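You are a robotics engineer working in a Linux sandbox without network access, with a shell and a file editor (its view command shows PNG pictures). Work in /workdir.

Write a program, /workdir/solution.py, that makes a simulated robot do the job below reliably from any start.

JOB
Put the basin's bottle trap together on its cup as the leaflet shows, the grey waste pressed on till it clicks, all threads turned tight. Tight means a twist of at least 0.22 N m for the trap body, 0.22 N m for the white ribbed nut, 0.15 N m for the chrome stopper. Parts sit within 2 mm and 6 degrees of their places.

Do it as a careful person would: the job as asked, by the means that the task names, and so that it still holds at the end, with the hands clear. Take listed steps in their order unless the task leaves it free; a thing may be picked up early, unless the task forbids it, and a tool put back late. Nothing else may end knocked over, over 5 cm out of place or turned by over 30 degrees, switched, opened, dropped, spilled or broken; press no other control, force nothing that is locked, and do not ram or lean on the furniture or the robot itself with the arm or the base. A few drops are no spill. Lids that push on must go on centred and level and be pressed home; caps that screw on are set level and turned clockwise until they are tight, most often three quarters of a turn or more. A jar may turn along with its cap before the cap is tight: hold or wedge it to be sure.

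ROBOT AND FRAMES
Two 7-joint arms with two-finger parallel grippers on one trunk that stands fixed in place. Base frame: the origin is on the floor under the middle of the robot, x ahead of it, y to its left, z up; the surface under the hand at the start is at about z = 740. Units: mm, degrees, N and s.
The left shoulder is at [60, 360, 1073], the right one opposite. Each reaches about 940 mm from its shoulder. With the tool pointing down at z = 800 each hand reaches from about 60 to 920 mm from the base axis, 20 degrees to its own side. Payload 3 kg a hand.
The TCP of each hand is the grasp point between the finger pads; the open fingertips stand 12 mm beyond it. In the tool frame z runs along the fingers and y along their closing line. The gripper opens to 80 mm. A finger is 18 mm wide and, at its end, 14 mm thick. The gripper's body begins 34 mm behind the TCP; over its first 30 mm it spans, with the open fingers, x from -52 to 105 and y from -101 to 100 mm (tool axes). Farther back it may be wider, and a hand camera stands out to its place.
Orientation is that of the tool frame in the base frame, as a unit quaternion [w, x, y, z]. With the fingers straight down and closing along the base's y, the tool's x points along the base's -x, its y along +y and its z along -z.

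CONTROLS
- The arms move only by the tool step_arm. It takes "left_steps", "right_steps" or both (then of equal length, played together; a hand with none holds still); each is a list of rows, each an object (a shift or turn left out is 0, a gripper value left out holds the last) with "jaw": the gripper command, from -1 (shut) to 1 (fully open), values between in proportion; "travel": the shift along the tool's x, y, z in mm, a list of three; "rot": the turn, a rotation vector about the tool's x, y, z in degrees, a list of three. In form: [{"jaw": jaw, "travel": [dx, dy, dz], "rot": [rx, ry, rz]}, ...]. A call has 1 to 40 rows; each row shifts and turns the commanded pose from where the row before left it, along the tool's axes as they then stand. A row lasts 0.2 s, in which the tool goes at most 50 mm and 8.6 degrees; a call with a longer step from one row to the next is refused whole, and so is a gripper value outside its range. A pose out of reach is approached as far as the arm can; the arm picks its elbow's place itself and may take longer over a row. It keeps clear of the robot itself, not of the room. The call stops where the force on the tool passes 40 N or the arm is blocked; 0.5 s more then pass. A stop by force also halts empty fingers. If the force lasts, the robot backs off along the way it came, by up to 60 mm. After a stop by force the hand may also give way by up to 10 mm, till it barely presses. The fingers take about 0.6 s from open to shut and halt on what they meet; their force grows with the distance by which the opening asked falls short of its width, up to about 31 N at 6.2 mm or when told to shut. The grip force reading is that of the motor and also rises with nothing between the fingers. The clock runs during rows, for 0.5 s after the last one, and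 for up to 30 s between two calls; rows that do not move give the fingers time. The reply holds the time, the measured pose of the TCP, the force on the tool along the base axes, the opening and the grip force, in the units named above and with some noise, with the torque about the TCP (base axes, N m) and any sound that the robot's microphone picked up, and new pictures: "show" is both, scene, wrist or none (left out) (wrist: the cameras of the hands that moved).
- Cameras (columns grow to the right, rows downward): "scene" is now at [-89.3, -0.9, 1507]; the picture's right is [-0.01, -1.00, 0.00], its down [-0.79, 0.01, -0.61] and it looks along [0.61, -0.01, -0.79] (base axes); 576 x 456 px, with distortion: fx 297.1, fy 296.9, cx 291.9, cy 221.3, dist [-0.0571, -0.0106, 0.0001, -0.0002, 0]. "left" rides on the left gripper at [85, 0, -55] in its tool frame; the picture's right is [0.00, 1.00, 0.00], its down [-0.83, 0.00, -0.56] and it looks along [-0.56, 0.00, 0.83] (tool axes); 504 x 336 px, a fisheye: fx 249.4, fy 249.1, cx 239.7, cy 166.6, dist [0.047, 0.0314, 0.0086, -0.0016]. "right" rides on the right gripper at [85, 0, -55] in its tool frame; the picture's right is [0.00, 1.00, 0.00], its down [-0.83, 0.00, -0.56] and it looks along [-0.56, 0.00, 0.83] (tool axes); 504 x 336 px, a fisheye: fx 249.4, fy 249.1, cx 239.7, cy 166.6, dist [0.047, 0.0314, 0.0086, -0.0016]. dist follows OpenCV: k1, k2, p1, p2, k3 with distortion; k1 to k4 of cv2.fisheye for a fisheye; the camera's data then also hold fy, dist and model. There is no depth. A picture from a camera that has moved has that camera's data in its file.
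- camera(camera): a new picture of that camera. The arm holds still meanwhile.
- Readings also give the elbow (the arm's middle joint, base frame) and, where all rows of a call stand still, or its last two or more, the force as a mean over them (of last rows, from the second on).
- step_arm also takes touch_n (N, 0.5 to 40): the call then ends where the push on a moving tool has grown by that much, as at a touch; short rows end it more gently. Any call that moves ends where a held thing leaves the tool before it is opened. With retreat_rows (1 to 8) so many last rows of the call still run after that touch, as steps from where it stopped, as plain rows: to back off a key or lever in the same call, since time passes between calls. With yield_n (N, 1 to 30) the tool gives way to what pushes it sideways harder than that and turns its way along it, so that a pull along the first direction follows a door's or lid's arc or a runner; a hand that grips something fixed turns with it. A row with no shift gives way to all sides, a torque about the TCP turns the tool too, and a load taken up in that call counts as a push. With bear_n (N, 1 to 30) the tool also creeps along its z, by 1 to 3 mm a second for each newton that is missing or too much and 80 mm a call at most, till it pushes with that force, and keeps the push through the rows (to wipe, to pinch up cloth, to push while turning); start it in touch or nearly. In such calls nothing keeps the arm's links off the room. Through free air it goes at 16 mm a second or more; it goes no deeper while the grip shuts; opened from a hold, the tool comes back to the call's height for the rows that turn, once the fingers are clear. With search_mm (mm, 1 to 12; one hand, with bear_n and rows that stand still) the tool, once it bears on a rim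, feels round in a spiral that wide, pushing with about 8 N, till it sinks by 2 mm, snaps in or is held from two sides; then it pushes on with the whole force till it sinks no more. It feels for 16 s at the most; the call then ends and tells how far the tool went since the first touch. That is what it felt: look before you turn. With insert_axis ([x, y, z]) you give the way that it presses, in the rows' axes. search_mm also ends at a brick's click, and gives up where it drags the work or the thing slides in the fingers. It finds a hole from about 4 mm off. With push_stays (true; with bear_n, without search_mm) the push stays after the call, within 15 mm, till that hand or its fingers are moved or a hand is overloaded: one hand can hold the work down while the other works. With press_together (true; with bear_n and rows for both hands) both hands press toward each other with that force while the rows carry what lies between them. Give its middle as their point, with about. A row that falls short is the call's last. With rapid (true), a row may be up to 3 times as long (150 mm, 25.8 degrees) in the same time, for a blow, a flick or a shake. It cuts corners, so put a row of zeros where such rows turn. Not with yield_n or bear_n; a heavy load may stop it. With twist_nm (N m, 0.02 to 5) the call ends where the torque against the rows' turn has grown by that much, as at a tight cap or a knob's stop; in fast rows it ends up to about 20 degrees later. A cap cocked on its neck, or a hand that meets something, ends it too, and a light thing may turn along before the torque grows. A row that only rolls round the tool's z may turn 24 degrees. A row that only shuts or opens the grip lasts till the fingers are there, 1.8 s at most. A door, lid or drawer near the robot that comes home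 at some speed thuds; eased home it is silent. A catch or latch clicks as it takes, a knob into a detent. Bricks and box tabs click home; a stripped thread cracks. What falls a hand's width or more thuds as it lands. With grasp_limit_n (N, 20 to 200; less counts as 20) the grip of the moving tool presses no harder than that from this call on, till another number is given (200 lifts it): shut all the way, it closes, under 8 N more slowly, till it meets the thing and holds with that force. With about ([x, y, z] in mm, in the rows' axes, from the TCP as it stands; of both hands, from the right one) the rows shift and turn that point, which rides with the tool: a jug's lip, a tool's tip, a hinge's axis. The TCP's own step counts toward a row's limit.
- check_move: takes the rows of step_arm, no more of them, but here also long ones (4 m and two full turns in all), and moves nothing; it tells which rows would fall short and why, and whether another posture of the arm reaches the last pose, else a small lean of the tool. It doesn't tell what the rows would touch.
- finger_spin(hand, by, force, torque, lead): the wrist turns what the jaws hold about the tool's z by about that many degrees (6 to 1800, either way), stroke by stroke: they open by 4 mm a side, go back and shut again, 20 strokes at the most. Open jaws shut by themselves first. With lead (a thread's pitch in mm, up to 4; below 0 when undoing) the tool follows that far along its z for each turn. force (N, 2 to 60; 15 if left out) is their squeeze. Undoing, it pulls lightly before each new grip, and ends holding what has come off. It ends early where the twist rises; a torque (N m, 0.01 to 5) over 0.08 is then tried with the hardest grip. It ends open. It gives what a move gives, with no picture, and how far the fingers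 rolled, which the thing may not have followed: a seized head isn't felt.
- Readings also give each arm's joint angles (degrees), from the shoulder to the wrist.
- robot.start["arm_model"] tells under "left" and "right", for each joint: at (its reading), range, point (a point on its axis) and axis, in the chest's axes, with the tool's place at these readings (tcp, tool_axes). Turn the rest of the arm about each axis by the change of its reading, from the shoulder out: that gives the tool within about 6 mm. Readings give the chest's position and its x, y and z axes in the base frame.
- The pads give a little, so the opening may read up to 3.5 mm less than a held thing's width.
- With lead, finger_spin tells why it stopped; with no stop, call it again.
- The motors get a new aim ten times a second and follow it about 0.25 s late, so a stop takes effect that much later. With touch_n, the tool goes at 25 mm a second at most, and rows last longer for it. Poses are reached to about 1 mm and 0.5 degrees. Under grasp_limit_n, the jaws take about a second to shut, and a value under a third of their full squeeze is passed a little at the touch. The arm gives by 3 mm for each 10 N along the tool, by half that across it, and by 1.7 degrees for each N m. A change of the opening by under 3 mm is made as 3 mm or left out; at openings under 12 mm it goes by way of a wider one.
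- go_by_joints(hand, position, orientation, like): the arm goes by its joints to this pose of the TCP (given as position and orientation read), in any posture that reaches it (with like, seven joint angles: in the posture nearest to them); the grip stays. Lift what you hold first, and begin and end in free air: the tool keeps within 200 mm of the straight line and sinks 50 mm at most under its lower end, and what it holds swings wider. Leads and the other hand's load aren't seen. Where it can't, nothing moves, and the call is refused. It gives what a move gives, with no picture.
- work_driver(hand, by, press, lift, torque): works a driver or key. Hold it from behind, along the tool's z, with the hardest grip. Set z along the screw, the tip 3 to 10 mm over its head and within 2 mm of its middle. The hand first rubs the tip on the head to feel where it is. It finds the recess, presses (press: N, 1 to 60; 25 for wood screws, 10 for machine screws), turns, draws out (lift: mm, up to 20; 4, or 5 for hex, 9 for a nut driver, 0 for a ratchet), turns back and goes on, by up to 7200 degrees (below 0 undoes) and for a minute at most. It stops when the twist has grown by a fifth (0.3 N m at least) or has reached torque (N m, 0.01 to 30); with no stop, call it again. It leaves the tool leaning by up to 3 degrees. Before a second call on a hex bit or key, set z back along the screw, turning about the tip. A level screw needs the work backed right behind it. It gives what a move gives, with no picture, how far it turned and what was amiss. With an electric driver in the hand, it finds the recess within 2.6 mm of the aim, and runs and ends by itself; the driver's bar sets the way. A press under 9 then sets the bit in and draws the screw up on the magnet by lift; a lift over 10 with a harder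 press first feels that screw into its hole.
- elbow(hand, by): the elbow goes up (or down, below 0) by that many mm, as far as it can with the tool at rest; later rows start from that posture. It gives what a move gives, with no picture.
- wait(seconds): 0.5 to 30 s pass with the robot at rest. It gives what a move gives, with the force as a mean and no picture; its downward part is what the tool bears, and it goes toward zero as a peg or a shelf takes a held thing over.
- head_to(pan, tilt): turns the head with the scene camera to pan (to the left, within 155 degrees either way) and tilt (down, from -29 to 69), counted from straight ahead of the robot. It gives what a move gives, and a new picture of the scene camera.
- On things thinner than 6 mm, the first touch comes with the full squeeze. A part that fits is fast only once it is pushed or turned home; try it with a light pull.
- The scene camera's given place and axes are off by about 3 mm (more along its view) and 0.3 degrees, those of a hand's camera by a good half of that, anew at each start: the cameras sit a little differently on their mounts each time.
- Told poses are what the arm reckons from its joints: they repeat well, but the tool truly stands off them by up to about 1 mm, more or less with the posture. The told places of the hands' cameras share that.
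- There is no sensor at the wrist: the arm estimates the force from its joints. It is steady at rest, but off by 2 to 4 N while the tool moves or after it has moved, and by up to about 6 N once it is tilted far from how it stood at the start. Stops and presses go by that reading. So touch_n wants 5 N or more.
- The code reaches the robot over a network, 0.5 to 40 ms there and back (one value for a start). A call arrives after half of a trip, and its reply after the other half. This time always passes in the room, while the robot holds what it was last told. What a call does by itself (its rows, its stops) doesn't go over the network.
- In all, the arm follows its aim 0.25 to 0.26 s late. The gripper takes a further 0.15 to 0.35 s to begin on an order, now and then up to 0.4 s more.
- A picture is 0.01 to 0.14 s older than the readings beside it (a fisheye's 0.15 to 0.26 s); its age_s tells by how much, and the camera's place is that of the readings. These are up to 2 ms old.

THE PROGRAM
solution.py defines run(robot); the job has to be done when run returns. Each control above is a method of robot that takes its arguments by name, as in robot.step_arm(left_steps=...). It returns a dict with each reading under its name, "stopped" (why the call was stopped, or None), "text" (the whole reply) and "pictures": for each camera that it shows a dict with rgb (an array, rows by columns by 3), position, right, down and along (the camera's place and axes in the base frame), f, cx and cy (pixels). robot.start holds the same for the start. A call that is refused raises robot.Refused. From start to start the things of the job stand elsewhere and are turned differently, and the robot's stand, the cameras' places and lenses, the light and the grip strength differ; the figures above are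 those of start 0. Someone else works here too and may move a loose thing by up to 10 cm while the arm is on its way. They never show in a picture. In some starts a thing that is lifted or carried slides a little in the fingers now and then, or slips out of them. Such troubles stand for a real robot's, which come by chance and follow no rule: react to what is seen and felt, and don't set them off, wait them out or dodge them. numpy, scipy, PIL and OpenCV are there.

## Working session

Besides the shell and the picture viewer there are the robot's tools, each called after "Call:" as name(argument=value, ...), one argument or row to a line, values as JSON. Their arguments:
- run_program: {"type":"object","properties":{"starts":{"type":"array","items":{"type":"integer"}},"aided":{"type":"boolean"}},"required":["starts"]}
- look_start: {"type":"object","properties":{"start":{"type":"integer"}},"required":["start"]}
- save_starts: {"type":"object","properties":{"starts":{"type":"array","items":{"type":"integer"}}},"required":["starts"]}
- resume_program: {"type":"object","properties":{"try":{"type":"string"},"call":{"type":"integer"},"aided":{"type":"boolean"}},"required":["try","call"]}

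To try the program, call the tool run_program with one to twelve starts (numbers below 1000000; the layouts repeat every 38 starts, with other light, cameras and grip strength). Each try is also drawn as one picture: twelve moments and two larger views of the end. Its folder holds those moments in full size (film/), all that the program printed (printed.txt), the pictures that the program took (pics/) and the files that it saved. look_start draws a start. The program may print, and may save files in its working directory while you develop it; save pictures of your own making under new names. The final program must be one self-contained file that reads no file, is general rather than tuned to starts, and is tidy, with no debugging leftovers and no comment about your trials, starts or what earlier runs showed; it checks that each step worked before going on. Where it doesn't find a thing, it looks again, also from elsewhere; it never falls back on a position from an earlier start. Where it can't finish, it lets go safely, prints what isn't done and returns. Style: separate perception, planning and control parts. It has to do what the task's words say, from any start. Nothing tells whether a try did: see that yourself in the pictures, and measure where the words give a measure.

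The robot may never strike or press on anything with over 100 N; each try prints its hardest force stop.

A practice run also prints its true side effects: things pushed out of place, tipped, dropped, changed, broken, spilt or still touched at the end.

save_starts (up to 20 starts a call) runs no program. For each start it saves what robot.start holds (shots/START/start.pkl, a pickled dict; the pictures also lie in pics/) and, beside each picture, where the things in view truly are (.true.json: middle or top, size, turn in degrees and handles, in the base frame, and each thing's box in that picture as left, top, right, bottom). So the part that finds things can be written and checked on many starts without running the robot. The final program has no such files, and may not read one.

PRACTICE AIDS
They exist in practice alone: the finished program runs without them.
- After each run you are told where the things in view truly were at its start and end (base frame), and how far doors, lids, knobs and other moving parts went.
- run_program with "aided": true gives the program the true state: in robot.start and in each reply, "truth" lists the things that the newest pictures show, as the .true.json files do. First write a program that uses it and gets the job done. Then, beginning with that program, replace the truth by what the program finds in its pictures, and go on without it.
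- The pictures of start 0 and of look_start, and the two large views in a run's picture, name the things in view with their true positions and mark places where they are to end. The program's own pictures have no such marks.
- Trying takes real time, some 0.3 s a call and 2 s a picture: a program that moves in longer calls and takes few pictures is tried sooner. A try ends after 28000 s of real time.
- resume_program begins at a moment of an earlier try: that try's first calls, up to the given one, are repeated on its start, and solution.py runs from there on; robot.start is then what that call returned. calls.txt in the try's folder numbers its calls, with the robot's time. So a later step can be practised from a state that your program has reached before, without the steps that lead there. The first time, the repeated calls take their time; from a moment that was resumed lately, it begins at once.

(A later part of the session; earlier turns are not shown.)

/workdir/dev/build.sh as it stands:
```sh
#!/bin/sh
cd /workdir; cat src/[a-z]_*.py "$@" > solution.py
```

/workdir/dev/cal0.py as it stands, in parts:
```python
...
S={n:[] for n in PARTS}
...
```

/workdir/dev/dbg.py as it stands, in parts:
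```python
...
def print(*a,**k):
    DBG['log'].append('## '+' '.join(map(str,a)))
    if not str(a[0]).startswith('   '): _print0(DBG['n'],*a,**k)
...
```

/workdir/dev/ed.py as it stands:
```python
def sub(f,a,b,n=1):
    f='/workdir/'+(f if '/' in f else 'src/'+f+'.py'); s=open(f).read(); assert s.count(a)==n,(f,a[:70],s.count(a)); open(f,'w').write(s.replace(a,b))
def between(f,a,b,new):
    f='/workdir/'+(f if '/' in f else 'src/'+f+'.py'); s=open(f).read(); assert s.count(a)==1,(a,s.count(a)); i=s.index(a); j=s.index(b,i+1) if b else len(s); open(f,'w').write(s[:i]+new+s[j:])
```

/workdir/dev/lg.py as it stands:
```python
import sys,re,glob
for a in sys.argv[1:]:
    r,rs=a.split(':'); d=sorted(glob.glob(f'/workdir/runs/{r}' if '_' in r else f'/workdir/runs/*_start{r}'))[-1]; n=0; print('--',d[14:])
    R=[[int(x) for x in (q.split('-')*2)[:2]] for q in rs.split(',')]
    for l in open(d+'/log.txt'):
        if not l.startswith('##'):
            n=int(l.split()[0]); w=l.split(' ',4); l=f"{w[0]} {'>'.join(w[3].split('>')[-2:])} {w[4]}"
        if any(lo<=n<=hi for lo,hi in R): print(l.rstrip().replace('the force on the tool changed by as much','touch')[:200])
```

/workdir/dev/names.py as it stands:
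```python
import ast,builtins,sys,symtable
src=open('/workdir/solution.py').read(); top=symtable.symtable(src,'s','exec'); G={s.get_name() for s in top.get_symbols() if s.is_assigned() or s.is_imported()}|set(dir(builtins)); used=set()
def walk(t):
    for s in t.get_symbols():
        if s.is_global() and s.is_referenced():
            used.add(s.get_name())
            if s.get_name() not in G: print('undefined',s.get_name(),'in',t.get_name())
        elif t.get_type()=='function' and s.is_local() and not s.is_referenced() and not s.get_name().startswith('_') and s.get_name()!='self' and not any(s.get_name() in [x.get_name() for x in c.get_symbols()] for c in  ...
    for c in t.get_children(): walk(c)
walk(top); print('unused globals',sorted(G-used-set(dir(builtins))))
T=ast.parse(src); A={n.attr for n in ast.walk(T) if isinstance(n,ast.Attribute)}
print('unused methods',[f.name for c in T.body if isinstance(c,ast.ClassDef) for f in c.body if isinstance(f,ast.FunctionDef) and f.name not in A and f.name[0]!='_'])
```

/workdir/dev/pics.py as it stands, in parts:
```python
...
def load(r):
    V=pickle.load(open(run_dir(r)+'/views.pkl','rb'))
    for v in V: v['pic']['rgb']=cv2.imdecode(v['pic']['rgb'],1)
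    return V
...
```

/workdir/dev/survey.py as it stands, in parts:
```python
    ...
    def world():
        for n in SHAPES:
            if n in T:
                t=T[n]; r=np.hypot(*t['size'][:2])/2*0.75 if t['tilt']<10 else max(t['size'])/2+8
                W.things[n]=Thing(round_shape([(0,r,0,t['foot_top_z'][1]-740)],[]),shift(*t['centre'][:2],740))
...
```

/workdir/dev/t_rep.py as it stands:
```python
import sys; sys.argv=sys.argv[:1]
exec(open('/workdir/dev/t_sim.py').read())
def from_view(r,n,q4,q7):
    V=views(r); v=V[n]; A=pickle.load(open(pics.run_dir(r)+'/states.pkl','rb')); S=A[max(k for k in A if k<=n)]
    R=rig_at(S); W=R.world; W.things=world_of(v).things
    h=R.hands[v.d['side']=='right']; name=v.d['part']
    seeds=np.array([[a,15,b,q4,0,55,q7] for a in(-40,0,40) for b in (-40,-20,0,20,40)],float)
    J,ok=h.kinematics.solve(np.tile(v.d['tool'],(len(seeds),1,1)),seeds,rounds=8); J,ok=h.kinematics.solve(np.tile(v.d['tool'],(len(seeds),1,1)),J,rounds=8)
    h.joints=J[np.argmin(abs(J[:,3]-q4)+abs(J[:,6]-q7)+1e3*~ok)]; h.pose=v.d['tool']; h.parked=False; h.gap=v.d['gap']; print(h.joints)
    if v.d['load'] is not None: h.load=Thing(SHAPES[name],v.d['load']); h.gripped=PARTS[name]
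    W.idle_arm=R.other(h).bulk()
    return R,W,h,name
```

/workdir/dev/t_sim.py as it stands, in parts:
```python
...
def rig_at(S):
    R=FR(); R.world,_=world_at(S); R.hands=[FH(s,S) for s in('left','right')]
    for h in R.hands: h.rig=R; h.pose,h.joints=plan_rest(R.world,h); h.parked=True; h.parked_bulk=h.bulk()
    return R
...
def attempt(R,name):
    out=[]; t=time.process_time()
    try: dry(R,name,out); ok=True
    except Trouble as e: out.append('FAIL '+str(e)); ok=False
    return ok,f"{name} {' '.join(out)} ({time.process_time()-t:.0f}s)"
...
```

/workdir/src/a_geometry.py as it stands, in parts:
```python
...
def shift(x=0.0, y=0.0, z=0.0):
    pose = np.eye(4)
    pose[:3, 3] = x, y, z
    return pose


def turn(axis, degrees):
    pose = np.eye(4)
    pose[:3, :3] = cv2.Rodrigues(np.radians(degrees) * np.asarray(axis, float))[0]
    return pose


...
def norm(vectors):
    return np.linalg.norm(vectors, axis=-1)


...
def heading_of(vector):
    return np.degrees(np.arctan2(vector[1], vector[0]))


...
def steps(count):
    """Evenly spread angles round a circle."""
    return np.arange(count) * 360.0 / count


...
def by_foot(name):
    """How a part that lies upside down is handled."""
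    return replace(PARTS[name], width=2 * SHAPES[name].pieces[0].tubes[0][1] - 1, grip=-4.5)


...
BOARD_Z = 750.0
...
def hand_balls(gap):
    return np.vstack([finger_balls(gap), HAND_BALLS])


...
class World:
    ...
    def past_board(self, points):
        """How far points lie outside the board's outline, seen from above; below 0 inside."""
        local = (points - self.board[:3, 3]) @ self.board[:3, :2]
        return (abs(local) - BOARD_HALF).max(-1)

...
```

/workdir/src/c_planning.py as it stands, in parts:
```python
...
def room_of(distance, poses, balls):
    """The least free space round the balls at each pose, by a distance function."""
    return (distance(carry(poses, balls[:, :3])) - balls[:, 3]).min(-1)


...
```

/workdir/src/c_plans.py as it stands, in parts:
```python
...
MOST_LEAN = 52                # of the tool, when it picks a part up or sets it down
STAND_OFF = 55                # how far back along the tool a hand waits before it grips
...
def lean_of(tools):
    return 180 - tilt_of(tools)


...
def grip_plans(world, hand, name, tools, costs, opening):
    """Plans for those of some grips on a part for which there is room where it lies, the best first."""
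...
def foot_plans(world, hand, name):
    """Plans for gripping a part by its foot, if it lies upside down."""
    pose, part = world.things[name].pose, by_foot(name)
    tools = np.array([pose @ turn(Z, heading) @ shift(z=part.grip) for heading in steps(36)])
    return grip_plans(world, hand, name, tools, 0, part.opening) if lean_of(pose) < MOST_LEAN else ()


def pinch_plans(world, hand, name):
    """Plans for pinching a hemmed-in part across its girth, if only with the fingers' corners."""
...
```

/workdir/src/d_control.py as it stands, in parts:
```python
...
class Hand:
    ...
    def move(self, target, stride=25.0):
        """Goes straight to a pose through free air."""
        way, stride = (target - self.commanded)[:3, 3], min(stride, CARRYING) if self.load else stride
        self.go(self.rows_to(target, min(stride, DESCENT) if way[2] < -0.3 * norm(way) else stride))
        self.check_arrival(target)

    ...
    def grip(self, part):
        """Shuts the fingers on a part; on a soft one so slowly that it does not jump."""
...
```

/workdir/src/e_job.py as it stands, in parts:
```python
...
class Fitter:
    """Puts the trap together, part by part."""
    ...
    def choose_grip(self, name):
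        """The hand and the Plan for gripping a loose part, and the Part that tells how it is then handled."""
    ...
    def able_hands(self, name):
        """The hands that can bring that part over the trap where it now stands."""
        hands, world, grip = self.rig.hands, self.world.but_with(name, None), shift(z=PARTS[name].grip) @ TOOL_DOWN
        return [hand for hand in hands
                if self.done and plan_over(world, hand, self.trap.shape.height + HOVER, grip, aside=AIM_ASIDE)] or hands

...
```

```bash
cd /workdir && cat src/b_search.py src/b_tracking.py
```

```text
DIRECTIONS = 8
LOOSE = np.array([3, 3, 4, 8, 8, 8])     # how far a rough pose may be off
EDGE_TILT = 20            # of a low part that stands half on the board
PROPPED_TILT = 70         # of a long part that lies with one end on something
# Brightness, warmth and greenness beside the board's (as logarithms): the lowest and highest usual values.
COLOURS = {'pale': ((0.45, 0.08, 0), (2, 0.2, 0.04)), 'grey': ((-0.2, 0.03, 0), (0.5, 0.08, 0.02)),
           'red': ((-0.6, 0.75, -0.6), (0.2, 1.5, -0.28)), 'blue': ((-0.9, -1.3, -0.08), (0.2, -0.6, 0.05)),
           'black': ((-2, 0, -0.03), (-0.65, 0.15, 0.03))}
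PART_COLOURS = {'waste': 'grey', 'seal': 'red', 'washer': 'blue', 'gasket': 'black'}


def edge_maps(image):
    """For each direction: how clear an edge that runs that way is at each pixel."""
    across, down = (cv2.Sobel(image, -1, *order, scale=1 / 8) for order in ((1, 0), (0, 1)))
    add = np.ones((1, 3), np.float32)
    first, second = cv2.transform(down * down - across * across, add), cv2.transform(-2 * across * down, add)
    size = np.hypot(first, second) + 1e-6
    clear = clearness(np.sqrt(size) / (cv2.transform(image, add / 3) + 25))
    maps = [clear * np.maximum((first * np.cos(angle) + second * np.sin(angle)) / size, 0) ** 2
            for angle in np.radians(steps(DIRECTIONS)).astype(np.float32)]
    return np.array([edges - cv2.blur(edges, (11, 11)) for edges in maps])


def direction_of(ways):
    """The edge map that goes with each way (to the right and down in the picture)."""
    return np.round(np.arctan2(ways[:, 1], ways[:, 0]) / np.pi * DIRECTIONS).astype(int) % DIRECTIONS


def balanced(ways):
    """Weights for stretches of edge, such that long straight runs count for less."""
    lengths, directions = norm(ways), direction_of(ways)
    return lengths / np.sqrt(np.bincount(directions, lengths)[directions] + 1e-6)


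def colour_maps(view, board):
    """How like each of the parts' colours each pixel is."""
    pixels = view.project(plan_grid(board, BOARD_HALF - 10, 12))
    shown = view.shows(pixels) & (pixels[..., 1] < 0.7 * view.size[1])
    if shown.sum() < 12:
        return np.full((len(COLOURS),) + view.tone.shape[:2], 0.5, np.float32)
    mix = np.array([[1 / 3, 1 / 3, 1 / 3], [1, 0, -1], [-0.5, 1, -0.5]], np.float32)
    colour = cv2.transform(view.tone - np.median(sample(view.tone, pixels)[shown], 0), mix)
    return np.array([np.exp(-(((colour - np.clip(colour, *usual)) / [0.35, 0.12, 0.12]) ** 2).sum(-1))
                     for usual in COLOURS.values()], np.float32)


def colour_of(name):
    return list(COLOURS).index(PART_COLOURS.get(name, 'pale'))


def view_worth(view, points, pixels):
    """How well a view shows each point: from above, from near, and clear of the fingers."""
    sight = view.eye - points
    clear = view.shows(pixels) & (pixels[..., 1] < 0.7 * view.size[1])
    return (clear * 250 ** 2 * sight[..., 2] ** 4 / (sight ** 2).sum(-1) ** 3).astype(np.float32)


def rest_poses(name):
    """The ways in which a part may lie, with its middle over the origin and its lowest point at 0."""
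    shape, poses = SHAPES[name], []
    for tilt in REST_TILTS[name] + (EDGE_TILT if shape.height < 60 else PROPPED_TILT,):
        lying = tilt % 180 > 0
        rolls = (-90, 90) if name == 'body' and lying else (0,)
        headings = steps(max(int(shape.reach * 0.6), 18) if lying or name == 'body' else 1)
        poses += [turn(Z, heading) @ turn(Y, tilt) @ turn(Z, roll) @ shift(*-shape.middle)
                  for heading in headings for roll in rolls]
    return [moved(pose, -carry(pose, shape.hull)[:, 2].min() * Z) for pose in poses]


class Survey:
    """The edges and colours that some views agree on, in a stack of plans over an area of the table."""

    CELL = np.array([2.0, 2.0, 5.0])
    BORDER = 32

    def __init__(self, views, world, frame, half):
        self.world, self.frame = world, moved(frame, (TABLE_Z - frame[2, 3]) * Z)
        grid = plan_grid(self.frame, np.add(half, self.BORDER * self.CELL[0]), self.CELL[0])
        self.spots = grid[self.BORDER:-self.BORDER, self.BORDER:-self.BORDER]
        self.colours = {view: colour_maps(view, world.board) for view in views}
        self.plans = []
        for level in np.arange(0, 110, self.CELL[2]):
            points, cues, worths = grid + level * Z, 0, 0
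            for view, maps in self.colours.items():
                pixels = view.project(points)
                worth = view_worth(view, points, pixels)
                cues += worth * np.array([*edge_maps(sample(view.smooth, pixels)), *(sample(m, pixels) for m in maps)])
                worths += worth
            self.plans.append(cues / np.maximum(worths, 0.02))

    def gather(self, points, cues, weights):
        """For each spot: the weighted mean of the cues at these offsets from it."""
        rows, columns = self.spots.shape[:2]
        total = np.zeros((rows, columns), np.float32)
        cells = np.round(points / self.CELL).astype(int) + [self.BORDER, self.BORDER, 0]
        for (row, column, level), cue, weight in zip(cells, cues, weights / weights.sum()):
            cv2.scaleAdd(self.plans[level][cue, row:row + rows, column:column + columns], weight, total, total)
        return total

    def match(self, name, pose):
        """For each spot: how well the part, seen from above in this pose, fits there."""
        shape, eye = SHAPES[name], carry(inverse(pose), 300 * Z[None])[0]
        points, ways = shape.outline(eye)
        ways = ways @ pose[1::-1, :3].T
        skin = shape.skin[~shape.hides(shape.skin, eye)]
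        edges = self.gather(carry(pose, points), direction_of(ways), balanced(ways))
        colour = self.gather(carry(pose, skin), [DIRECTIONS + colour_of(name)] * len(skin), np.ones(len(skin)))
        return edges * (0.25 + colour)

    def likely_poses(self, name, free, count=16):
        """The best few poses of the part, with no more than two of a kind at one spot."""
        past, found = self.world.past_board(self.spots), []
        floors = {TABLE_Z: past > -15, BOARD_Z: past < 30}
        if name in ON_RAILS:
            floors[RAIL_Z] = past < 0
        for rest in rest_poses(name):
            on_edge = abs(tilt_of(rest) - EDGE_TILT) < 1
            for floor, allowed in ({TABLE_Z: abs(past) < 25} if on_edge else floors).items():
                pose = moved(rest, (floor - TABLE_Z) * Z)
                score = self.match(name, pose) * (allowed & free)
                for _ in range(5):
                    row, column = np.unravel_index(score.argmax(), score.shape)
                    found.append((score[row, column], self.spots[row, column], pose))
                    cv2.circle(score, (column, row), 12, 0, -1)
        kept = []
        for _, spot, pose in sorted(found, key=lambda entry: -entry[0]):
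            rivals = [other for place, other in kept if norm(place - spot) < 30 and abs(tilt_of(pose) - tilt_of(other)) < 1]
            if len(rivals) < 2 and all(norm(pose - other).max() > 0.7 for other in rivals):
                kept.append((spot, pose))
            if len(kept) == count:
                break
        return [moved(self.frame, spot - self.frame[:3, 3]) @ pose for spot, pose in kept]


def fitness(shape, pose, views, blockers=()):
    """0 to 1: the share of the shape's outline that lies on clear edges in the views."""
    found, seen = 0.0, 0.0
    for trace in traces(shape, pose, views, blockers):
        offsets, clear = trace.nearest_edges(2)
        share = trace.lengths.sum() / trace.whole_length
        found += share * np.average(clear * np.exp(-(offsets / 1.2) ** 2),
                                    weights=balanced(trace.normals * trace.lengths[:, None]))
        seen += share
    return found / max(seen, 0.4)


def colour_match(name, pose, views, colours, blockers=()):
    """0 to 1: how well the views show the part's colour where it should be."""
    matches = [[0.5]]
    for view in views:
        skin = carry(pose, SHAPES[name].skin)
        for thing in (Thing(SHAPES[name], pose), *blockers):
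            skin = skin[~thing.hides(skin, view.eye)]
        pixels = view.project(skin)
        if view.shows(pixels).any():
            matches.append(sample(colours[view][colour_of(name)], pixels[None, view.shows(pixels)])[0])
    return np.concatenate(matches).mean()


def settle(name, pose, views, world):
    """Fits a part that rests on the table, the board or its rails: its fitness and its pose."""
    shape = SHAPES[name]
    free = fit(shape, leap(shape, pose, views, LOOSE), views, LOOSE)
    middle, hull = Thing(shape, free).middle, carry(free, shape.hull)
    sunk = (world.floor_at(hull) - hull[:, 2]).max()
    straddles = np.ptp(world.floor_at(hull)) > 0
    belief = 0.95 if straddles and abs(sunk) < 4 else 0.7
    tilt = min(REST_TILTS[name], key=lambda rest: abs(rest - tilt_of(free)))
    side = np.cross(Z, free[:3, 2])
    resting = spun(free, side / (norm(side) + 1e-12), tilt - tilt_of(free), middle)
    lowest = carry(resting, shape.hull)[:, 2].min()
    floor = world.floor_at(middle)
    if name in ON_RAILS and lowest > (BOARD_Z + RAIL_Z) / 2:
        floor = RAIL_Z
    resting = fit(shape, moved(resting, (floor - lowest) * Z), views, (3, 3, 0, 0, 0, 6))
    return max((belief * fitness(shape, free, views), free), (fitness(shape, resting, views), resting),
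               key=lambda fit: fit[0])


def sightings(name, poses, views, world, colours):
    """(score, Thing) for each of the rough poses, once fitted to the views that show it best."""
    found = []
    for pose in poses:
        middle = Thing(SHAPES[name], pose).middle
        worth = {view: view_worth(view, middle, view.project(middle)) for view in views}
        best = [view for view in sorted(views, key=worth.get)[-3:] if worth[view] > 0.02]
        if best:
            score, pose = settle(name, pose, best, world)
            found.append((score * (0.4 + 0.6 * colour_match(name, pose, best, colours)), Thing(SHAPES[name], pose)))
    return found


def overlap(first, second):
    """Whether two things take up the same ground."""
    plans = [cv2.convexHull(carry(thing.pose, thing.shape.hull)[:, :2].astype(np.float32))
             for thing in (first, second)]
    return cv2.intersectConvexConvex(*plans)[0] > 0.3 * min(map(cv2.contourArea, plans))


def find_parts(views, world, names, frame, half, ruled_out=()):
    """{name: (score, Thing)}: the set of sightings in an area, but for some places, that explains the views best."""
    survey = Survey(views, world, frame, half)
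    free = world.things_distance(survey.spots + 15 * Z, but=names) > 8
    for place in ruled_out:
        free &= norm((survey.spots - place)[..., :2]) > 25
    others = [thing for name, thing in world.things.items() if name not in names]
    sets = [(0.0, {})]
    for name in names:
        options = [(score, thing) for score, thing
                   in sightings(name, survey.likely_poses(name, free), views, world, survey.colours)
                   if not any(overlap(thing, other) for other in others)]
        sets += [(total + score * thing.shape.reach, {**found, name: (score, thing)})
                 for total, found in sets for score, thing in options
                 if not any(norm(thing.middle - other.middle) < 90 and overlap(thing, other) for _, other in found.values())]
        sets = sorted(sets, key=lambda entry: -entry[0])[:60]
    return sets[0][1]


def study_part(views, world, name, near, half=36):
    """(score, Thing) for one part in close views, whichever way it lies."""
    found = views and find_parts(views, world, [name], placed(world.board, near), (half, half))
    if not found:
        return 0.0, None
    shape, middle = SHAPES[name], found[name][1].middle
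    poses = [moved(rest, middle - Thing(shape, rest).middle) for rest in rest_poses(name)]
    poses += [moved(found[name][1].pose, offset) for offset in circle(10, 0, 8)]
    poses = sorted((leap(shape, pose, views, LOOSE) for pose in poses), key=lambda pose: -fitness(shape, pose, views))
    colours = {view: colour_maps(view, world.board) for view in views}
    return max([found[name]] + sightings(name, poses[:6], views, world, colours), key=lambda sighting: sighting[0])


def find_load(view, name, load):
    """The part between the fingers, with its pose in the tool frame; `load` is how it was last known.

    One view tells turns and depth only roughly, so small changes in them are not believed.
    """
    def fitted(slack):
        return inverse(view.tool) @ fit(load.shape, view.tool @ load.pose, [view], slack, axes=view.tool[:3, :3])

    by_wall, spin = bool(PARTS[name].aside), 4 * (name == 'body')
    loose = fitted((4, 0.3, 4, 2 if by_wall else 0.5, 6, spin))
    if axis_angle(loose, load.pose) > 3 or abs(loose - load.pose)[2, 3] > 1.6:
        return Thing(load.shape, loose)
    return Thing(load.shape, fitted((2, 0.3 * by_wall, 0, 0, 0, spin)))


def find_top(views, trap, blockers=(), slack=4):
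    """(fitness, pose) of the standing trap, from how its round top shows in the views."""
    crown = trap.shape.crown()
    pose = fit(crown, trap.pose, views, (slack, slack, 0, 0, 0, 0), blockers)
    return fitness(crown, pose, views, blockers), pose


def find_trap(views, shapes, guess, radius):
    """(fitness, pose) of the standing trap in any of these shapes, within the radius and turned any way."""
    offsets = [offset for offset in plan_grid(np.eye(4), (radius, radius), 14).reshape(-1, 3) if norm(offset) < radius + 7]
    found = []
    for trunk in (shape.crown(shape.height) for shape in shapes):
        poses = [leap(trunk, moved(guess, offset), views, np.array([6, 6, 0, 0, 0, 0])) for offset in offsets]
        pose = fit(trunk, max(poses, key=lambda pose: fitness(trunk, pose, views)), views, (3, 3, 0, 0, 0, 0))
        found.append((fitness(trunk, pose, views), pose))
    score, pose = max(found, key=lambda entry: entry[0])
    return score, max((pose @ turn(Z, heading) for heading in steps(120)), key=lambda pose: fitness(shapes[-1], pose, views))


@dataclass
class Window:
    """Among blockers, it hides everything but what lies behind the thing."""
    thing: Thing

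    def hides(self, points, eye, skin):
        return ~self.thing.hides(points, eye, -skin)


def find_on_trap(views, trap, name):
    """(score, pose in the trap's frame) of a part that has been put on it, anywhere on its way home."""
    part, shape = PARTS[name], SHAPES[name]
    found = [(0.0, shift(z=part.seat))]
    for height in np.arange(part.seat, part.meets + 4, 4):
        pose = fit(shape, trap.pose @ shift(z=height), views, (1, 1, 2.5, 4, 4, 0), [trap])
        if (pose - trap.pose)[2, 3] > part.seat - 2.5:
            found.append((fitness(shape.crown(), pose, views, [trap]), inverse(trap.pose) @ pose))
    score, pose = max(found, key=lambda entry: entry[0])
    bare = fitness(trap.shape.crown(trap.shape.height), trap.pose, views, [Window(Thing(shape, trap.pose @ pose))])
    return score * (score > bare), pose


def find_ring_on_trap(views, board, trap, name):
    """The same for a ring, which may also hang askew on the trap or lie across its top."""
    part, shape = PARTS[name], SHAPES[name]
    core = circle(shape.hull[:, 0].max() - 1.4, shape.height - 1.2, 24)
    colours = [colour_maps(view, board)[colour_of(name)] ** 0.35 for view in views]     # thin things look paler

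    def showing(poses):
        """The share of the ring that shows in its colour, less the share that shows in another."""
        points = carry(poses, core)
        shown = [~trap.hides(points.reshape(-1, 3), view.eye).reshape(len(poses), -1) for view in views]
        right = [sample(colour, view.project(points)) for view, colour in zip(views, colours)]
        return np.mean(shown * (2 * np.array(right) - 1), (0, 2))

    levels = np.array([trap.pose @ shift(z=height) for height in np.arange(part.seat, trap.shape.height + 5, 3)])
    askew = np.array([turn(Z, heading) @ shift(aside) @ turn(Y, tilt)
                      for heading in steps(12) for tilt in (0, 10, 20, 30, 45) for aside in (-5, 0, 5, 12)])
    askew = (levels[-8:, None] @ askew).reshape(-1, 4, 4)
    poses = np.array([fit(shape, pose, views, (0.7, 0.7, 2, 0, 0, 0), [trap]) for pose in levels[showing(levels).argsort()[-2:]]]
                     + [fit(shape, pose, views, (2, 2, 2, 5, 5, 0), [trap]) for pose in askew[showing(askew).argsort()[-5:]]])
    scores = np.sqrt(np.maximum(showing(poses) / 0.4, 0)) * [fitness(shape, pose, views, [trap]) for pose in poses]
    best = (scores * np.where(tilt_of(poses) < 0.5, 1.15, 1)).argmax()
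    return scores[best], inverse(trap.pose) @ poses[best]


def find_between_fingers(view, name, height):
    """(score, pose) of an upright part that sits about that high on the trap, seen between the open fingers."""
    shape, below = SHAPES[name].crown(SHAPES[name].height), built(name, False)
    whole = below.topped(shape, height)
    top = whole.crown(whole.height - height + 60)
    trap = Thing(below, fit(top, shift(*view.tool[:2, 3], BOARD_Z), [view], (3, 3, 0, 0, 0, 0)))
    pose = fit(shape, trap.pose @ shift(z=height), [view], (1, 0.5, 1.5, 0, 0, 0), [trap])
    return (fitness(top, trap.pose, [view]) + fitness(shape, pose, [view], [trap])) / 2, pose


def find_ring_slant(view, load, trap):
    """How a ring that is held by its wall has been tipped by the trap: the lean of its axis, along the tool's axes."""
    pose = fit(load.shape, view.tool @ load.pose, [view], (0.5, 0.5, 2, 5, 5, 0), [trap], view.tool[:3, :3])
    pose = inverse(view.tool) @ pose
    print('   slant', (pose - load.pose)[:3, 3].round(1), np.degrees(pose - load.pose)[:2, 2].round(1))
    return np.degrees(pose - load.pose)[:3, 2]
```

```bash
cd /workdir && cat src/b_perception.py
```

```text
# ======================================================================
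# Perception
# ======================================================================

CAMERA_MOUNT = shift(85, 0, -55) @ turn(Y, -34.25) @ turn(Z, 90)


class View:
    """A picture, and the camera that took it."""

    def __init__(self, picture, tool=None, mount=None, gap=None):
        self.rgb = picture['rgb']
        self.size = np.array(self.rgb.shape[1::-1])
        self.focal = np.array([picture['f'], picture['fy']])
        self.centre = np.array([picture['cx'], picture['cy']]) - 0.5
        self.lens = np.array(picture['dist'])
        self.fisheye = picture['model'] == 'fisheye'
        self.camera = shift(*picture['position'])
        self.camera[:3, :3] = Rotation.from_matrix(
            np.array([picture['right'], picture['down'], picture['along']]).T).as_matrix()
        self.fingers = np.zeros((0, 4))
        if tool is not None:
            self.tool = moved(self.camera @ inverse(shift(*-mount[:3, 3]) @ mount), tool[:3, 3] - self.camera[:3, 3])
            self.camera = self.tool @ mount
            self.fingers = finger_balls(gap)
        self.eye = self.camera[:3, 3]
        self.smooth = cv2.GaussianBlur(self.rgb.astype(np.float32), (0, 0), 0.7)
        self.tone = np.log(self.smooth + 4)

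    def project(self, points):
        local = (points - self.camera[:3, 3]) @ self.camera[:3, :3]
        aside = np.hypot(local[..., 0], local[..., 1]) + 1e-9
        angle = np.arctan2(aside, local[..., 2])
        if self.fisheye:
            radius = angle * np.polyval([*self.lens[3::-1], 1], np.minimum(angle, 1.3) ** 2)
        else:
            slope = np.tan(np.minimum(angle, 1.0))
            radius = slope * np.polyval([*self.lens[1::-1], 1], slope ** 2)
        return local[..., :2] * (radius / aside)[..., None] * self.focal + self.centre

    def shows(self, pixels):
        return ((pixels > 1) & (pixels < self.size - 2)).all(-1)

    def fingers_hide(self, points):
        if not len(self.fingers):
            return np.zeros(len(points), bool)
        sight, middles = points - self.eye, carry(self.tool, self.fingers[:, :3]) - self.eye
        length = norm(sight)[:, None]
        along = sight @ middles.T / length
        nearest = np.minimum(along, length)
        return ((middles ** 2).sum(1) - nearest * (2 * along - nearest) < (self.fingers[:, 3] + 2.2) ** 2).any(1)


def sample(image, pixels):
    """The image's values at fractional pixel places (an array of at least two axes, then u and v)."""
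    flat = pixels.reshape(-1, pixels.shape[-2], 2).astype(np.float32)
    values = cv2.remap(image, flat, None, cv2.INTER_LINEAR, borderMode=cv2.BORDER_REPLICATE)
    return values.reshape(pixels.shape[:-1] + image.shape[2:])


def plan_grid(frame, half, cell):
    """Points of a level grid round the frame's origin; rows run along its x."""
    rows, columns = (np.arange(-reach, reach + cell / 2, cell) for reach in half)
    local = np.stack(np.broadcast_arrays(rows[:, None], columns, 0.0), -1)
    return carry(frame, local)


def surfaces(views, points):
    """The share of the views in which each point looks like wood, dark board or paper."""
    votes = np.zeros((4,) + points.shape[:-1], np.float32)
    for view in views:
        pixels = view.project(points)
        tone = sample(view.tone, pixels)
        shown = view.shows(pixels)
        warmth = tone[..., 0] - tone[..., 2]
        wood = shown & (warmth > 0.45)
        if wood.any():
            wood = shown & (warmth > np.median(warmth[wood]) - 0.25)
            pale = tone.mean(-1) > np.median(tone[wood].mean(-1)) + 0.3
            votes += [wood, shown & ~wood & ~pale, shown & ~wood & pale, shown]
    return votes[:3] / np.maximum(votes[3], 1)


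def best_placing(views, frame, half, cell, turns, pattern):
    """Where near the frame a pattern fits the surfaces best.

    The pattern holds a weight for wood, board and paper in each of its cells.
    """
    best = (-np.inf, None)
    for degrees in turns:
        turned = frame @ turn(Z, degrees)
        points = plan_grid(turned, np.add(half, (np.array(pattern.shape[1:]) - 1) / 2 * cell), cell)
        score = sum(cv2.matchTemplate(seen, weights, cv2.TM_CCORR)
                    for seen, weights in zip(surfaces(views, points), pattern.astype(np.float32)))
        place = np.array(np.unravel_index(score.argmax(), score.shape)) * cell - half
        best = max(best, (score.max(), turned @ shift(*place)), key=lambda found: found[0])
    return best[1]


def find_board(views, guess=None):
    """The pose of the parts board's top: anywhere ahead, or else close to a guess."""
    cell = 5.0 if guess is None else 2.0
    past = (abs(plan_grid(np.eye(4), BOARD_HALF + 30, cell)[..., :2]) - BOARD_HALF).max(-1)
    inside = np.clip(-past / cell, -1, 1) * np.where(past > -30, 1, 0.2)
    pattern = np.stack([-inside, np.maximum(inside, -0.3), 0 * inside])
    if guess is None:
        return best_placing(views, shift(620, 0, BOARD_Z), (250, 400), cell, np.arange(-30, 31, 1.5), pattern)
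    return best_placing(views, guess, (16, 16), cell, np.arange(-2, 2.1, 0.25), pattern)


def find_leaflet(views, board):
    """The pose of the leaflet's stand, from the edge on which its sheet meets the table."""
    back, side, _ = np.moveaxis(plan_grid(np.eye(4), (40, LEAFLET_HALF + 40), 5.0), -1, 0)
    sheet = np.where((back > 0) & (abs(side) < LEAFLET_HALF + 2), 1.0, -1.0)
    pattern = np.stack([-sheet, np.maximum(sheet, 0) / 2, sheet])
    behind = board @ shift(BOARD_HALF[0] + 140, 0, TABLE_Z - BOARD_Z)
    return best_placing(views, behind, (150, 250), 5.0, np.arange(-40, 41, 2), pattern)


def find_wall(views, board):
    """How far to the right of the board's middle the table ends; a wall may stand there."""
    points = plan_grid(board @ shift(z=TABLE_Z - BOARD_Z), (BOARD_HALF[0] + 100, 900), 5.0)
    wood = cv2.morphologyEx(surfaces(views, points)[0], cv2.MORPH_OPEN, np.ones((3, 9)))
    ends = [900 - 5.0 * np.argmax(row > 0.5) for row in wood if (row[:100] > 0.5).any()]
    return float(np.median(ends)) - 20 if ends else BOARD_HALF[1] + 150


class Pads:
    """The outline of the open fingers' dark pads, in the tool frame."""

    SIDES = np.array([[(8.65, 43.3, 9.25), (8.65, 47, 9.3)], [(9.05, 49.2, 6.2), (9.25, 49.2, -3.6)],
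                      [(5.9, 47.55, -6.75), (-3.8, 47.85, -6.45)], [(-7.2, 47.3, -6.7), (-7.2, 42.6, -6.6)]])
    middle = np.zeros(3)

    def outline(self, _):
        starts, ends = np.vstack([self.SIDES, self.SIDES[:, ::-1] * [1, -1, 1]]).swapaxes(0, 1)
        return np.linspace(starts, ends, 8, axis=1).reshape(-1, 3), np.repeat((ends - starts) / 4, 8, 0)


class Trace:
    """The edges of a shape as they should lie in a view."""

    def __init__(self, shape, pose, view, blockers=()):
        points, ways = shape.outline((view.eye - pose[:3, 3]) @ pose[:3, :3])
        points, ways = carry(pose, points), ways @ pose[:3, :3].T
        pixels = view.project(points)
        along = (view.project(points + ways / 20) - pixels) * 20
        self.whole_length = norm(along).sum()
        keep = view.shows(pixels) & ~view.fingers_hide(points)
        for thing in blockers:
            keep &= ~thing.hides(points, view.eye, skin=-1.0)
        self.view, self.points, self.pixels = view, points[keep], pixels[keep]
        self.lengths = norm(along[keep])
        self.normals = along[keep] @ [[0, 1], [-1, 0]] / (self.lengths[:, None] + 1e-9)

    def edges_across(self, reach):
        """Offsets along the normals (px), and how clear an edge each point has at each of them."""
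        offsets = np.arange(-reach - 1, reach + 1.1, 0.5)
        across = self.pixels[:, None] + offsets[:, None] * self.normals[:, None]
        aside = self.normals[:, None] @ [[0, 1], [-1, 0]]
        profile = sum(sample(self.view.smooth, across + step * aside) for step in (-1, 0, 1)) / 3
        slope = norm(profile[:, 2:] - profile[:, :-2])
        before, here, after = slope[:, :-2], slope[:, 1:-1], slope[:, 2:]
        contrast = here / (profile[:, 2:-2].mean(-1) + 25)
        return (offsets[2:-2] + (before - after) / np.minimum(before - 2 * here + after, -1e-6) / 4,
                np.where((here >= before) & (here > after), clearness(contrast), 0))

    def nearest_edges(self, reach):
        """For each point: how far along its normal the likeliest edge lies (px), and how clear it is."""
        offsets, clear = self.edges_across(reach)
        best = np.arange(len(clear)), (clear * np.exp(-np.linspace(-1, 1, clear.shape[1]) ** 2)).argmax(1)
        return offsets[best] * (clear[best] > 0), clear[best]

    def slopes(self, middle, axes):
        """How far each point goes along its normal (px) for a mm along and a degree about each axis."""
        motions = np.concatenate([np.broadcast_to(axes.T[:, None], (3,) + self.points.shape),
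                                  np.radians(np.cross(axes.T[:, None], self.points - middle))])
        return ((self.view.project(self.points + motions / 10) - self.pixels) * self.normals).sum(-1) * 10


def clearness(contrast):
    """0 to 1: how surely a change of colour (per px, as a share of the brightness) is an edge."""
    return contrast ** 2 / (contrast ** 2 + 0.07 ** 2)


def traces(shape, pose, views, blockers):
    return [trace for trace in (Trace(shape, pose, view, blockers) for view in views) if len(trace.points) > 5]


def nudged(shape, pose, step, axes):
    return moved(spun(pose, axes @ step[3:], 1, Thing(shape, pose).middle), axes @ step[:3])


def leap(shape, pose, views, slack, blockers=(), axes=np.eye(3), reach=10):
    """Of many poses within the slack, about the one whose outline lies on the most edges."""
    shown = traces(shape, pose, views, blockers)
    if not shown:
        return pose
    slopes = np.hstack([trace.slopes(Thing(shape, pose).middle, axes) for trace in shown]).astype(np.float32)
    clear = np.vstack([trace.edges_across(reach)[1] * trace.lengths[:, None] for trace in shown]).astype(np.float32)
    chance = np.random.default_rng(0)
    leaders = np.zeros((1, 6))
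    for spread, blur in ((0.8, 3.0), (0.35, 2.3), (0.15, 1.8)):
        tries = np.vstack([leaders, chance.choice(leaders, 800) + chance.normal(0, spread, (800, 6)) * slack])
        columns = (tries.astype(np.float32) @ slopes + reach) * 2
        rows = np.broadcast_to(np.arange(len(clear), dtype=np.float32), columns.shape)
        score = cv2.remap(cv2.GaussianBlur(clear, (0, 1), blur), columns, rows, cv2.INTER_LINEAR).sum(1)
        score *= 1 - 0.03 * ((tries / np.maximum(slack, 1e-3)) ** 2).sum(1)
        leaders = tries[np.argsort(-score)[:12]]
    return nudged(shape, pose, leaders[0], axes)


def refine(shape, pose, views, slack, blockers=(), axes=np.eye(3), reaches=(2.5, 2, 1.5, 1.5)):
    """Fits the pose to the nearest edges in the views.

    `slack` tells how far the first pose may be off: mm along and degrees about each of the `axes`.
    """
    change = np.zeros(6)
    stiffness = np.diag(1 / np.maximum(slack, 1e-3) ** 2)
    for reach in reaches:
        matrix, vector = stiffness.copy(), -stiffness @ change
        for trace in traces(shape, pose, views, blockers):
            offsets, clear = trace.nearest_edges(reach)
            slopes = trace.slopes(Thing(shape, pose).middle, axes)
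            weights = clear * trace.lengths / 8 / (1 + (2 * offsets / reach) ** 2)
            matrix += slopes * weights @ slopes.T
            vector += slopes * weights @ offsets
        step = np.linalg.solve(matrix, vector)
        change += step
        pose = nudged(shape, pose, step, axes)
    return pose


def fit(shape, pose, views, slack, blockers=(), axes=np.eye(3)):
    """The pose near the given one at which the shape matches the views best."""
    return refine(shape, leap(shape, pose, views, np.array(slack), blockers, axes), views, slack, blockers, axes)


def find_mount(picture):
    """Where a hand's camera truly sits on the tool, from how it sees the open fingers."""
    view = View(picture)
    view.camera = CAMERA_MOUNT
    trace = Trace(Pads(), np.eye(4), view)
    grid = np.stack(np.meshgrid(*[np.arange(-7, 7.1, 0.5)] * 2, np.arange(-4, 4.1, 2)), -1).reshape(-1, 3)
    offsets = grid @ CAMERA_MOUNT[:3, :3].T
    pixels = view.project(trace.points + offsets[:, None])
    darker = sample(view.tone, pixels - 1.5 * trace.normals) - sample(view.tone, pixels + 1.5 * trace.normals)
    rough = shift(*offsets[np.clip(darker.mean(-1), -0.5, 0.5).sum(1).argmax()])
    return inverse(refine(Pads(), rough, [view], (9, 9, 9, 0, 0, 0), reaches=(2, 2, 1.5, 1.5))) @ CAMERA_MOUNT
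```

```bash
cd /workdir && export OMP_NUM_THREADS=1 OPENBLAS_NUM_THREADS=1; PYTHONPATH=dev python - <<'P'
from ed import sub, between
sub('a_geometry','np.maximum(self.past_board(points), points[..., 2] - BOARD_Z))','np.maximum(self.past_board(points) - BOARD_DOUBT, points[..., 2] - BOARD_Z))')
sub('a_geometry','''BOARD_HALF = np.array([140.0, 330.0])
''','''BOARD_HALF = np.array([140.0, 330.0])
BOARD_DOUBT = 4.0             # how far its edges may be from where they are seen
''')
sub('a_geometry','''        self.things = {}          # by name; 'cup' is the trap as far as it is built
''','''        self.things = {}          # by name; 'cup' is the trap as far as it is built
        self.misgrips = []        # tool poses at which a grip on the present part went wrong
''')
sub('c_plans','''def ranked_plans(world''','''def unlikeness(tools, other):
    """How much tool poses differ from another: 1 for 30 mm, or for 20 degrees."""
    return norm(norm((tools - other) * [2, 2, 2, 1 / 30]))


def ranked_plans(world''')
sub('c_plans','if all(np.linalg.norm((tool - other) * [2, 2, 2, 1 / 30]) > apart for other in given):','if all(unlikeness(tool, other) > apart for other in given):')
sub('c_plans','''    tools, costs = tools[np.isfinite(costs)], costs[np.isfinite(costs)]
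    for back in (0, 15, 35, STAND_OFF):''','''    tools, costs = tools[np.isfinite(costs)], costs[np.isfinite(costs)]
    costs += sum(10 * (unlikeness(tools, misgrip) < 2) for misgrip in world.misgrips)
    for back in (0, 15, 35, STAND_OFF):''')
between('c_plans','def foot_plans(','def pinch_plans(','''def foot_plans(world, hand, name):
    """Plans for gripping a part by its foot, if it lies upside down."""
    pose, part = world.things[name].pose, by_foot(name)
    slants, headings = np.array(list(itertools.product(range(-36, 37, 12), steps(36)))).T
    tools = np.array([pose @ turn(Z, heading) @ turn(Y, slant) @ shift(z=part.grip - abs(slant) / 8)
                      for slant, heading in zip(slants, headings)])
    return grip_plans(world, hand, name, tools, abs(slants) / 2, part.opening) if lean_of(pose) < MOST_LEAN else ()


''')
sub('c_planning','''        cost += np.maximum(0.75 - norm(cameras[:, :3, 3] - view.eye) / distance, 0) * 12
''','''        cost += np.interp(norm(cameras[:, :3, 3] - view.eye) / distance, (0, 0.3, 0.75), (40, 5.5, 0))
''')
sub('e_job','''        hand.move(pose @ grip @ shift(z=-35))
''','''        world.misgrips.append(plan.tool)
        hand.move(pose @ grip @ shift(z=-35))
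''')
sub('e_job','''        hand.grip(part)
        x, _, z =''','''        hand.grip(part)
        world.misgrips.pop()
        x, _, z =''')
sub('e_job','''        self.aim_off = np.zeros(3)
        for attempt''','''        self.aim_off, self.world.misgrips = np.zeros(3), []
        for attempt''')
P
grep -n "STOP" runs/051_start11/log.txt | grep -v "as much" | cut -c1-200 | head; grep -h "STOP" runs/05[13]_start*/log.txt | grep -v "as much\|left the tool" | cut -c1-170 | awk '{print $3,$4,$9,$10,$11,$15,$16,$17,$18,$19,$20,$21,$22,$23}' | head -40
```

```text
35:33 71s cup fetch>pick>look l [499.6 81.7 835.4] F[-1.2 2.0 -2.0] Tz-0.03 g43.3/0 q133/-53 STOP the held thing left the tool; the comman |cup [499, 81] z[750, 802] t0 y-107
84:75 150s seal fetch>pick>look r [434.6 248.9 811.4] F[-1.8 -0.2 -3.2] Tz-0.28 g0.0/0 q85/0 STOP the held thing left the tool; the comman |seal [455, 236] z[758, 763] t0 y-86 |cup [563, 180] z[750, 8
166:141 256s seal seat>press_down>press>feel l [564.6 180.3 803.1] F[1.4 1.5 0.7] Tz0.05 g46.8/0 q130/-102 STOP the force on the tool passed its limit a
196:165 306s body fetch>set_down>travel>convey>move l [505.1 355.5 882.7] F[-1.7 -0.4 0.3] Tz0.34 g30.2/0 q151/-149 STOP the held thing left the tool; the comman
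228:193 370s body fetch>pick>look l [550.8 510.5 822.1] F[1.8 -1.0 -2.4] Tz0.05 g30.0/0 q98/-16 STOP the held thing left the tool; the comman |body [516, 505] z[731, 799] t93 y-116 |cup [564, 181] z[7
seal seat>press_down>press>feel F[-1.4 -0.6 5.1] STOP the force on the tool passed its limit
seal seat>press_down>press>feel F[1.4 1.5 0.7] STOP the force on the tool passed its limit
pipe seat>press_down>press>feel F[-0.5 0.9 2.6] STOP the force on the tool passed its limit
washer seat>press_down>press>feel F[0.6 -0.1 2.5] STOP the force on the tool passed its limit
seal seat>press_down>press>feel F[-1.6 1.1 0.6] STOP the force on the tool passed its limit
strainer seat>press_down>press>feel F[-0.9 -2.1 0.3] STOP the force on the tool passed its limit
```

```bash
cd /workdir && python dev/lg.py 051_start11:122-150 | grep -v "take_posture\|swing>move" | cut -c1-170; grep -h "press_down>press" runs/053_start*/log.txt | awk '{print $3,$11}' | tr -d ']' | sort | awk '{a[$1]=a[$1]" "$2} END{for(k in a) print k,a[k]}'; grep -n "^141\|^ *141" runs/051_start11/calls.txt | cut -c1-400
```

```text
-- 051_start11
122 look_at>look l [560.8 184.9 881.5] F[1.5 0.3 -2.2] Tz0.11 g15.8/0 q135/-48 |seal [562, 182] z[801, 806] t0 y-63 |cup [563, 180] z[750, 802] t0 y-108
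124 look_at>look l [566.8 183.1 881.8] F[-1.0 0.0 -1.8] Tz0.02 g15.8/0 q127/-136 |seal [562, 182] z[801, 806] t0 y-63 |cup [563, 180] z[750, 802] t0 y-108
## find_trap 0.64 at[562.2 181.9] d[-0.4  0.9] yaw 3
##    inspect seal 1.22 [-0.2  0.1 14.4] 0.3
125 come_over>set_gap l [566.8 183.1 881.8] F[-0.9 0.0 -1.9] Tz0.03 g36.8/0 q127/-136
128 align>move l [563.6 186.4 830.7] F[0.1 -0.7 -0.3] Tz0.1 g36.8/0 q131/-69
129 come_over>align l [561.9 181.9 820.3] F[-0.4 1.2 0.6] Tz0.16 g36.8/0 q130/-68
##    aligned 0 [-0.29 -0.03] [0. 0.]
130 press>feel l [563.5 181.0 813.7] F[-2.6 0.8 4.3] Tz0.12 g36.8/0 q130/-68 STOP touch
##    press seal 37 10.7
131 press_down>move l [562.2 181.9 829.5] F[-0.5 2.0 -0.8] Tz-0.07 g36.8/0 q131/-68
133 look_at>look l [562.9 186.8 882.6] F[-1.4 0.2 0.0] Tz0.04 g36.8/0 q132/-81 |seal [564, 181] z[797, 802] t0 y-63 |cup [564, 180] z[750, 802] t0 y-108
135 look_at>look l [566.5 181.2 882.4] F[0.5 0.5 -0.7] Tz0.12 g36.8/0 q125/-162 |seal [564, 181] z[797, 802] t0 y-63 |cup [564, 180] z[750, 802] t0 y-108
## find_trap 0.64 at[563.8 180.9] d[ 1.6 -1.1] yaw 78
##    inspect seal 1.16 [ 0.4  0.1 10.5] 0.5
136 come_over>set_gap l [566.5 181.2 882.4] F[0.5 0.5 -0.7] Tz0.13 g46.8/0 q125/-162
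139 align>move l [565.8 186.1 826.7] F[-0.3 -0.1 -1.3] Tz0.21 g46.8/0 q130/-103
140 come_over>align l [563.7 181.2 817.1] F[1.1 1.6 -0.4] Tz0.17 g46.8/0 q130/-102
##    aligned 0 [-0.09  0.35] [0. 0.]
141 press>feel l [564.6 180.3 803.1] F[1.4 1.5 0.7] Tz0.05 g46.8/0 q130/-102 STOP the force on the tool passed its limit a
##    press seal 47 0.1
142 press_down>move l [563.7 180.7 826.1] F[0.1 0.7 -2.0] Tz0.04 g46.8/0 q130/-102
144 look_at>look l [566.5 184.4 879.4] F[2.3 -0.1 -0.2] Tz-0.01 g46.8/0 q129/-110 |seal [565, 181] z[786, 791] t0 y-62 |cup [564, 181] z[750, 802] t0 y-107
146 look_at>look l [567.2 178.4 879.1] F[0.2 0.3 -2.0] Tz0.12 g46.8/0 q124/-185 |seal [565, 181] z[786, 791] t0 y-62 |cup [564, 181] z[750, 802] t0 y-107
## find_trap 0.66 at[564.6 181.5] d[0.8 0.7] yaw 51
##    inspect seal 0.73 [-0.   0.  -0.3] 0.0
## BEGIN body cpu 40
148 look_at>look l [577.0 365.8 902.3] F[0.9 -0.8 -0.4] Tz0.14 g46.8/0 q123/-179 |body [533, 382] z[741, 809] t93 y87 |cup [564, 181] z[750, 802] t0 y-107
150 look_at>look l [531.2 412.3 902.0] F[1.6 0.2 -0.7] Tz0.12 g46.8/0 q140/-117 |body [533, 382] z[741, 809] t93 y87 |cup [564, 181] z[750, 802] t0 y-107
## study_part 0.46 at[532.8 368.  777.5] tilt 93
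pipe  1.4 1.5 2.0 2.4 2.6 3.0 3.1 3.1 3.3 3.5 3.5 4.1
washer  -0.2 1.1 1.2 1.6 1.8 1.9 2.0 2.5 3.1 3.7 3.8 4.6
strainer  -0.4 0.3 0.9 1.0 1.2 2.0 2.3 3.4 3.6 3.6 4.2
nut  2.9
gasket  0.8 1.3 2.1 2.4 3.0 3.2 3.3 3.6 4.0 4.1 4.4
seal  0.0 0.6 0.9 1.1 1.5 1.5 1.5 2.1 2.3 2.4 2.5 2.6 2.7 2.8 2.8 2.9 2.9 3.1 3.1 3.2 3.4 3.6 3.7 4.0 4.6 6.8
waste  0.6 1.7 1.8 2.0 2.1 2.1 2.4 2.4 2.8 2.9 3.4 4.6
141:141 256.2 s step_arm
```

```bash
cd /workdir && export OMP_NUM_THREADS=1 OPENBLAS_NUM_THREADS=1; cat > /tmp/t1.py <<'P'
exec(open('/workdir/dev/t_rep.py').read())
A=pickle.load(open('runs/053_start24/states.pkl','rb')); S=A[786]; R=rig_at(S); W=R.world
F=Fitter(R); F.done=['cup']
print([h.side for h in F.able_hands('gasket')]); print(attempt(R,'gasket'))
for r,n,q4,q7 in (('053_start28',677,116,-100),('053_start13',364,57,-124)):
    R,W,h,name=from_view(r,n,q4,q7); F=Fitter(R)
    for k in range(3):
        hh,p,part=F.choose_grip(name); print(hh.side,round(p.cost,1),p.tool[:3,3],lean_of(p.tool).round(),heading_of(p.tool[:3,0]).round(),part.width,part.grip, room_of(W.things[name].distance,p.tool,hand_balls(part.opening)).round(1))
        W.misgrips.append(p.tool)
P
python /tmp/t1.py
```

```text
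['left', 'right']
(True, 'gasket t0r0 ^124 (1s)')
[  11.53   32.25    3.76  115.26   34.41   30.59 -101.04]
left 9.4 [647.88 159.28 767.87] 12.0 134.0 27 -4.5 1.4
left 12.5 [648.88 159.62 767.87] 12.0 84.0 27 -4.5 1.4
left 15.7 [647.74 159.11 767.87] 12.0 -36.0 27 -4.5 1.4
[   4.94   63.27    2.49   57.16   -2.69   59.67 -123.45]
right 1.6 [ 837.7  -276.11  756.  ] 0.0 -39.0 5.5 16 4.1
right 3.3 [ 839.77 -247.51  756.  ] 0.0 -149.0 5.5 16 4.1
right 11.6 [ 837.7  -276.11  756.  ] 0.0 -39.0 5.5 16 4.1
```

```bash
cd /workdir && python - <<'P'
import glob,re,collections
L=collections.defaultdict(list); S=collections.Counter()
for d in sorted(glob.glob('runs/0[45][0-9]_start*/log.txt')):
    if d[5:8]<'045': continue
    part=None; slips=[]; lifts=[]
    for l in open(d):
        if 'BEGIN' in l: part=l.split()[2]
        if l.startswith('##    hold'): lifts.append(l.split()[3])
        if 'STOP the held' in l: slips.append(part+':'+l.split()[3].split('>')[0])
    if slips and d[5:8]>='050': print(d[5:-8],lifts,' '.join(slips))
    for s in slips: S[s.split(':')[1]]+=1
print(S)
P
```

```text
Traceback (most recent call last):
  File "<stdin>", line 9, in <module>
TypeError: unsupported operand type(s) for +: 'NoneType' and 'str'
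```

```bash
cd /workdir && python - <<'P'
import glob,re,collections
L=collections.defaultdict(list); S=collections.Counter()
for d in sorted(glob.glob('runs/0[45][0-9]_start*/log.txt')):
    if d[5:8]<'045': continue
    part='?'; slips=[]; lifts=[]; picks=0
    for l in open(d):
        if 'BEGIN' in l: part=l.split()[2]
        if l.startswith('##    hold'): lifts.append(l.split()[3])
        if 'pick>grip' in l: picks+=1
        if 'STOP the held' in l: slips.append(part+':'+l.split()[3].split('>')[0])
    if slips and d[5:8]>='050': print(d[5:-8],lifts,picks,' '.join(slips))
    for s in slips: S[s.split(':')[1]]+=1
print(S)
P
```

```text
050_start16 ['130', '70', '0'] 17 body:fetch pipe:fetch
050_start22 ['45', '45', '0'] 16 gasket:fetch
050_start23 ['45', '45'] 10 waste:fetch
051_start11 ['100', '45', '0'] 19 cup:fetch seal:fetch body:fetch body:fetch
051_start19 ['45', '45', '0'] 14 body:fetch
051_start4 ['45', '45', '45', '0'] 12 seal:put_on nut:put_on
051_start5 ['45', '45', '0'] 12 seal:put_on
051_start8 ['45', '45', '0'] 13 washer:put_on
051_start9 ['45', '45', '0'] 21 pipe:put_on washer:put_on waste:fetch waste:fetch strainer:put_on strainer:put_on
053_start13 ['45', '45', '0'] 15 cup:set_down washer:put_on waste:put_on
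053_start15 ['45', '45', '0'] 13 seal:fetch body:fetch
053_start21 ['45', '45', '0'] 17 body:fetch pipe:put_on strainer:fetch stopper:put_on
053_start23 ['45', '45', '0'] 17 body:fetch body:fetch pipe:fetch
053_start24 ['45', '45'] 54 waste:put_on gasket:fetch
053_start25 ['45', '45', '0'] 15 seal:put_on washer:put_on stopper:fetch
053_start27 ['130', '45', '0'] 15 body:fetch stopper:fetch
053_start28 ['100', '45', '0'] 19 washer:put_on washer:fetch strainer:put_on strainer:fetch
Counter({'fetch': 28, 'put_on': 21, '_run0': 3, 'seat': 1, 'set_down': 1})
```

```bash
cd /workdir && rm -rf dev/src_054 && cp -r src dev/src_054 && sh dev/build.sh dev/dbg.py && python dev/names.py | grep -v "unused local"; python -c "import ast;ast.parse(open('solution.py').read())"; df -h /workdir | tail -1
```

```text
undefined STATE in _resume
unused globals []
unused methods []
/dev/vda        252G  6.4G   75G   8% /
```

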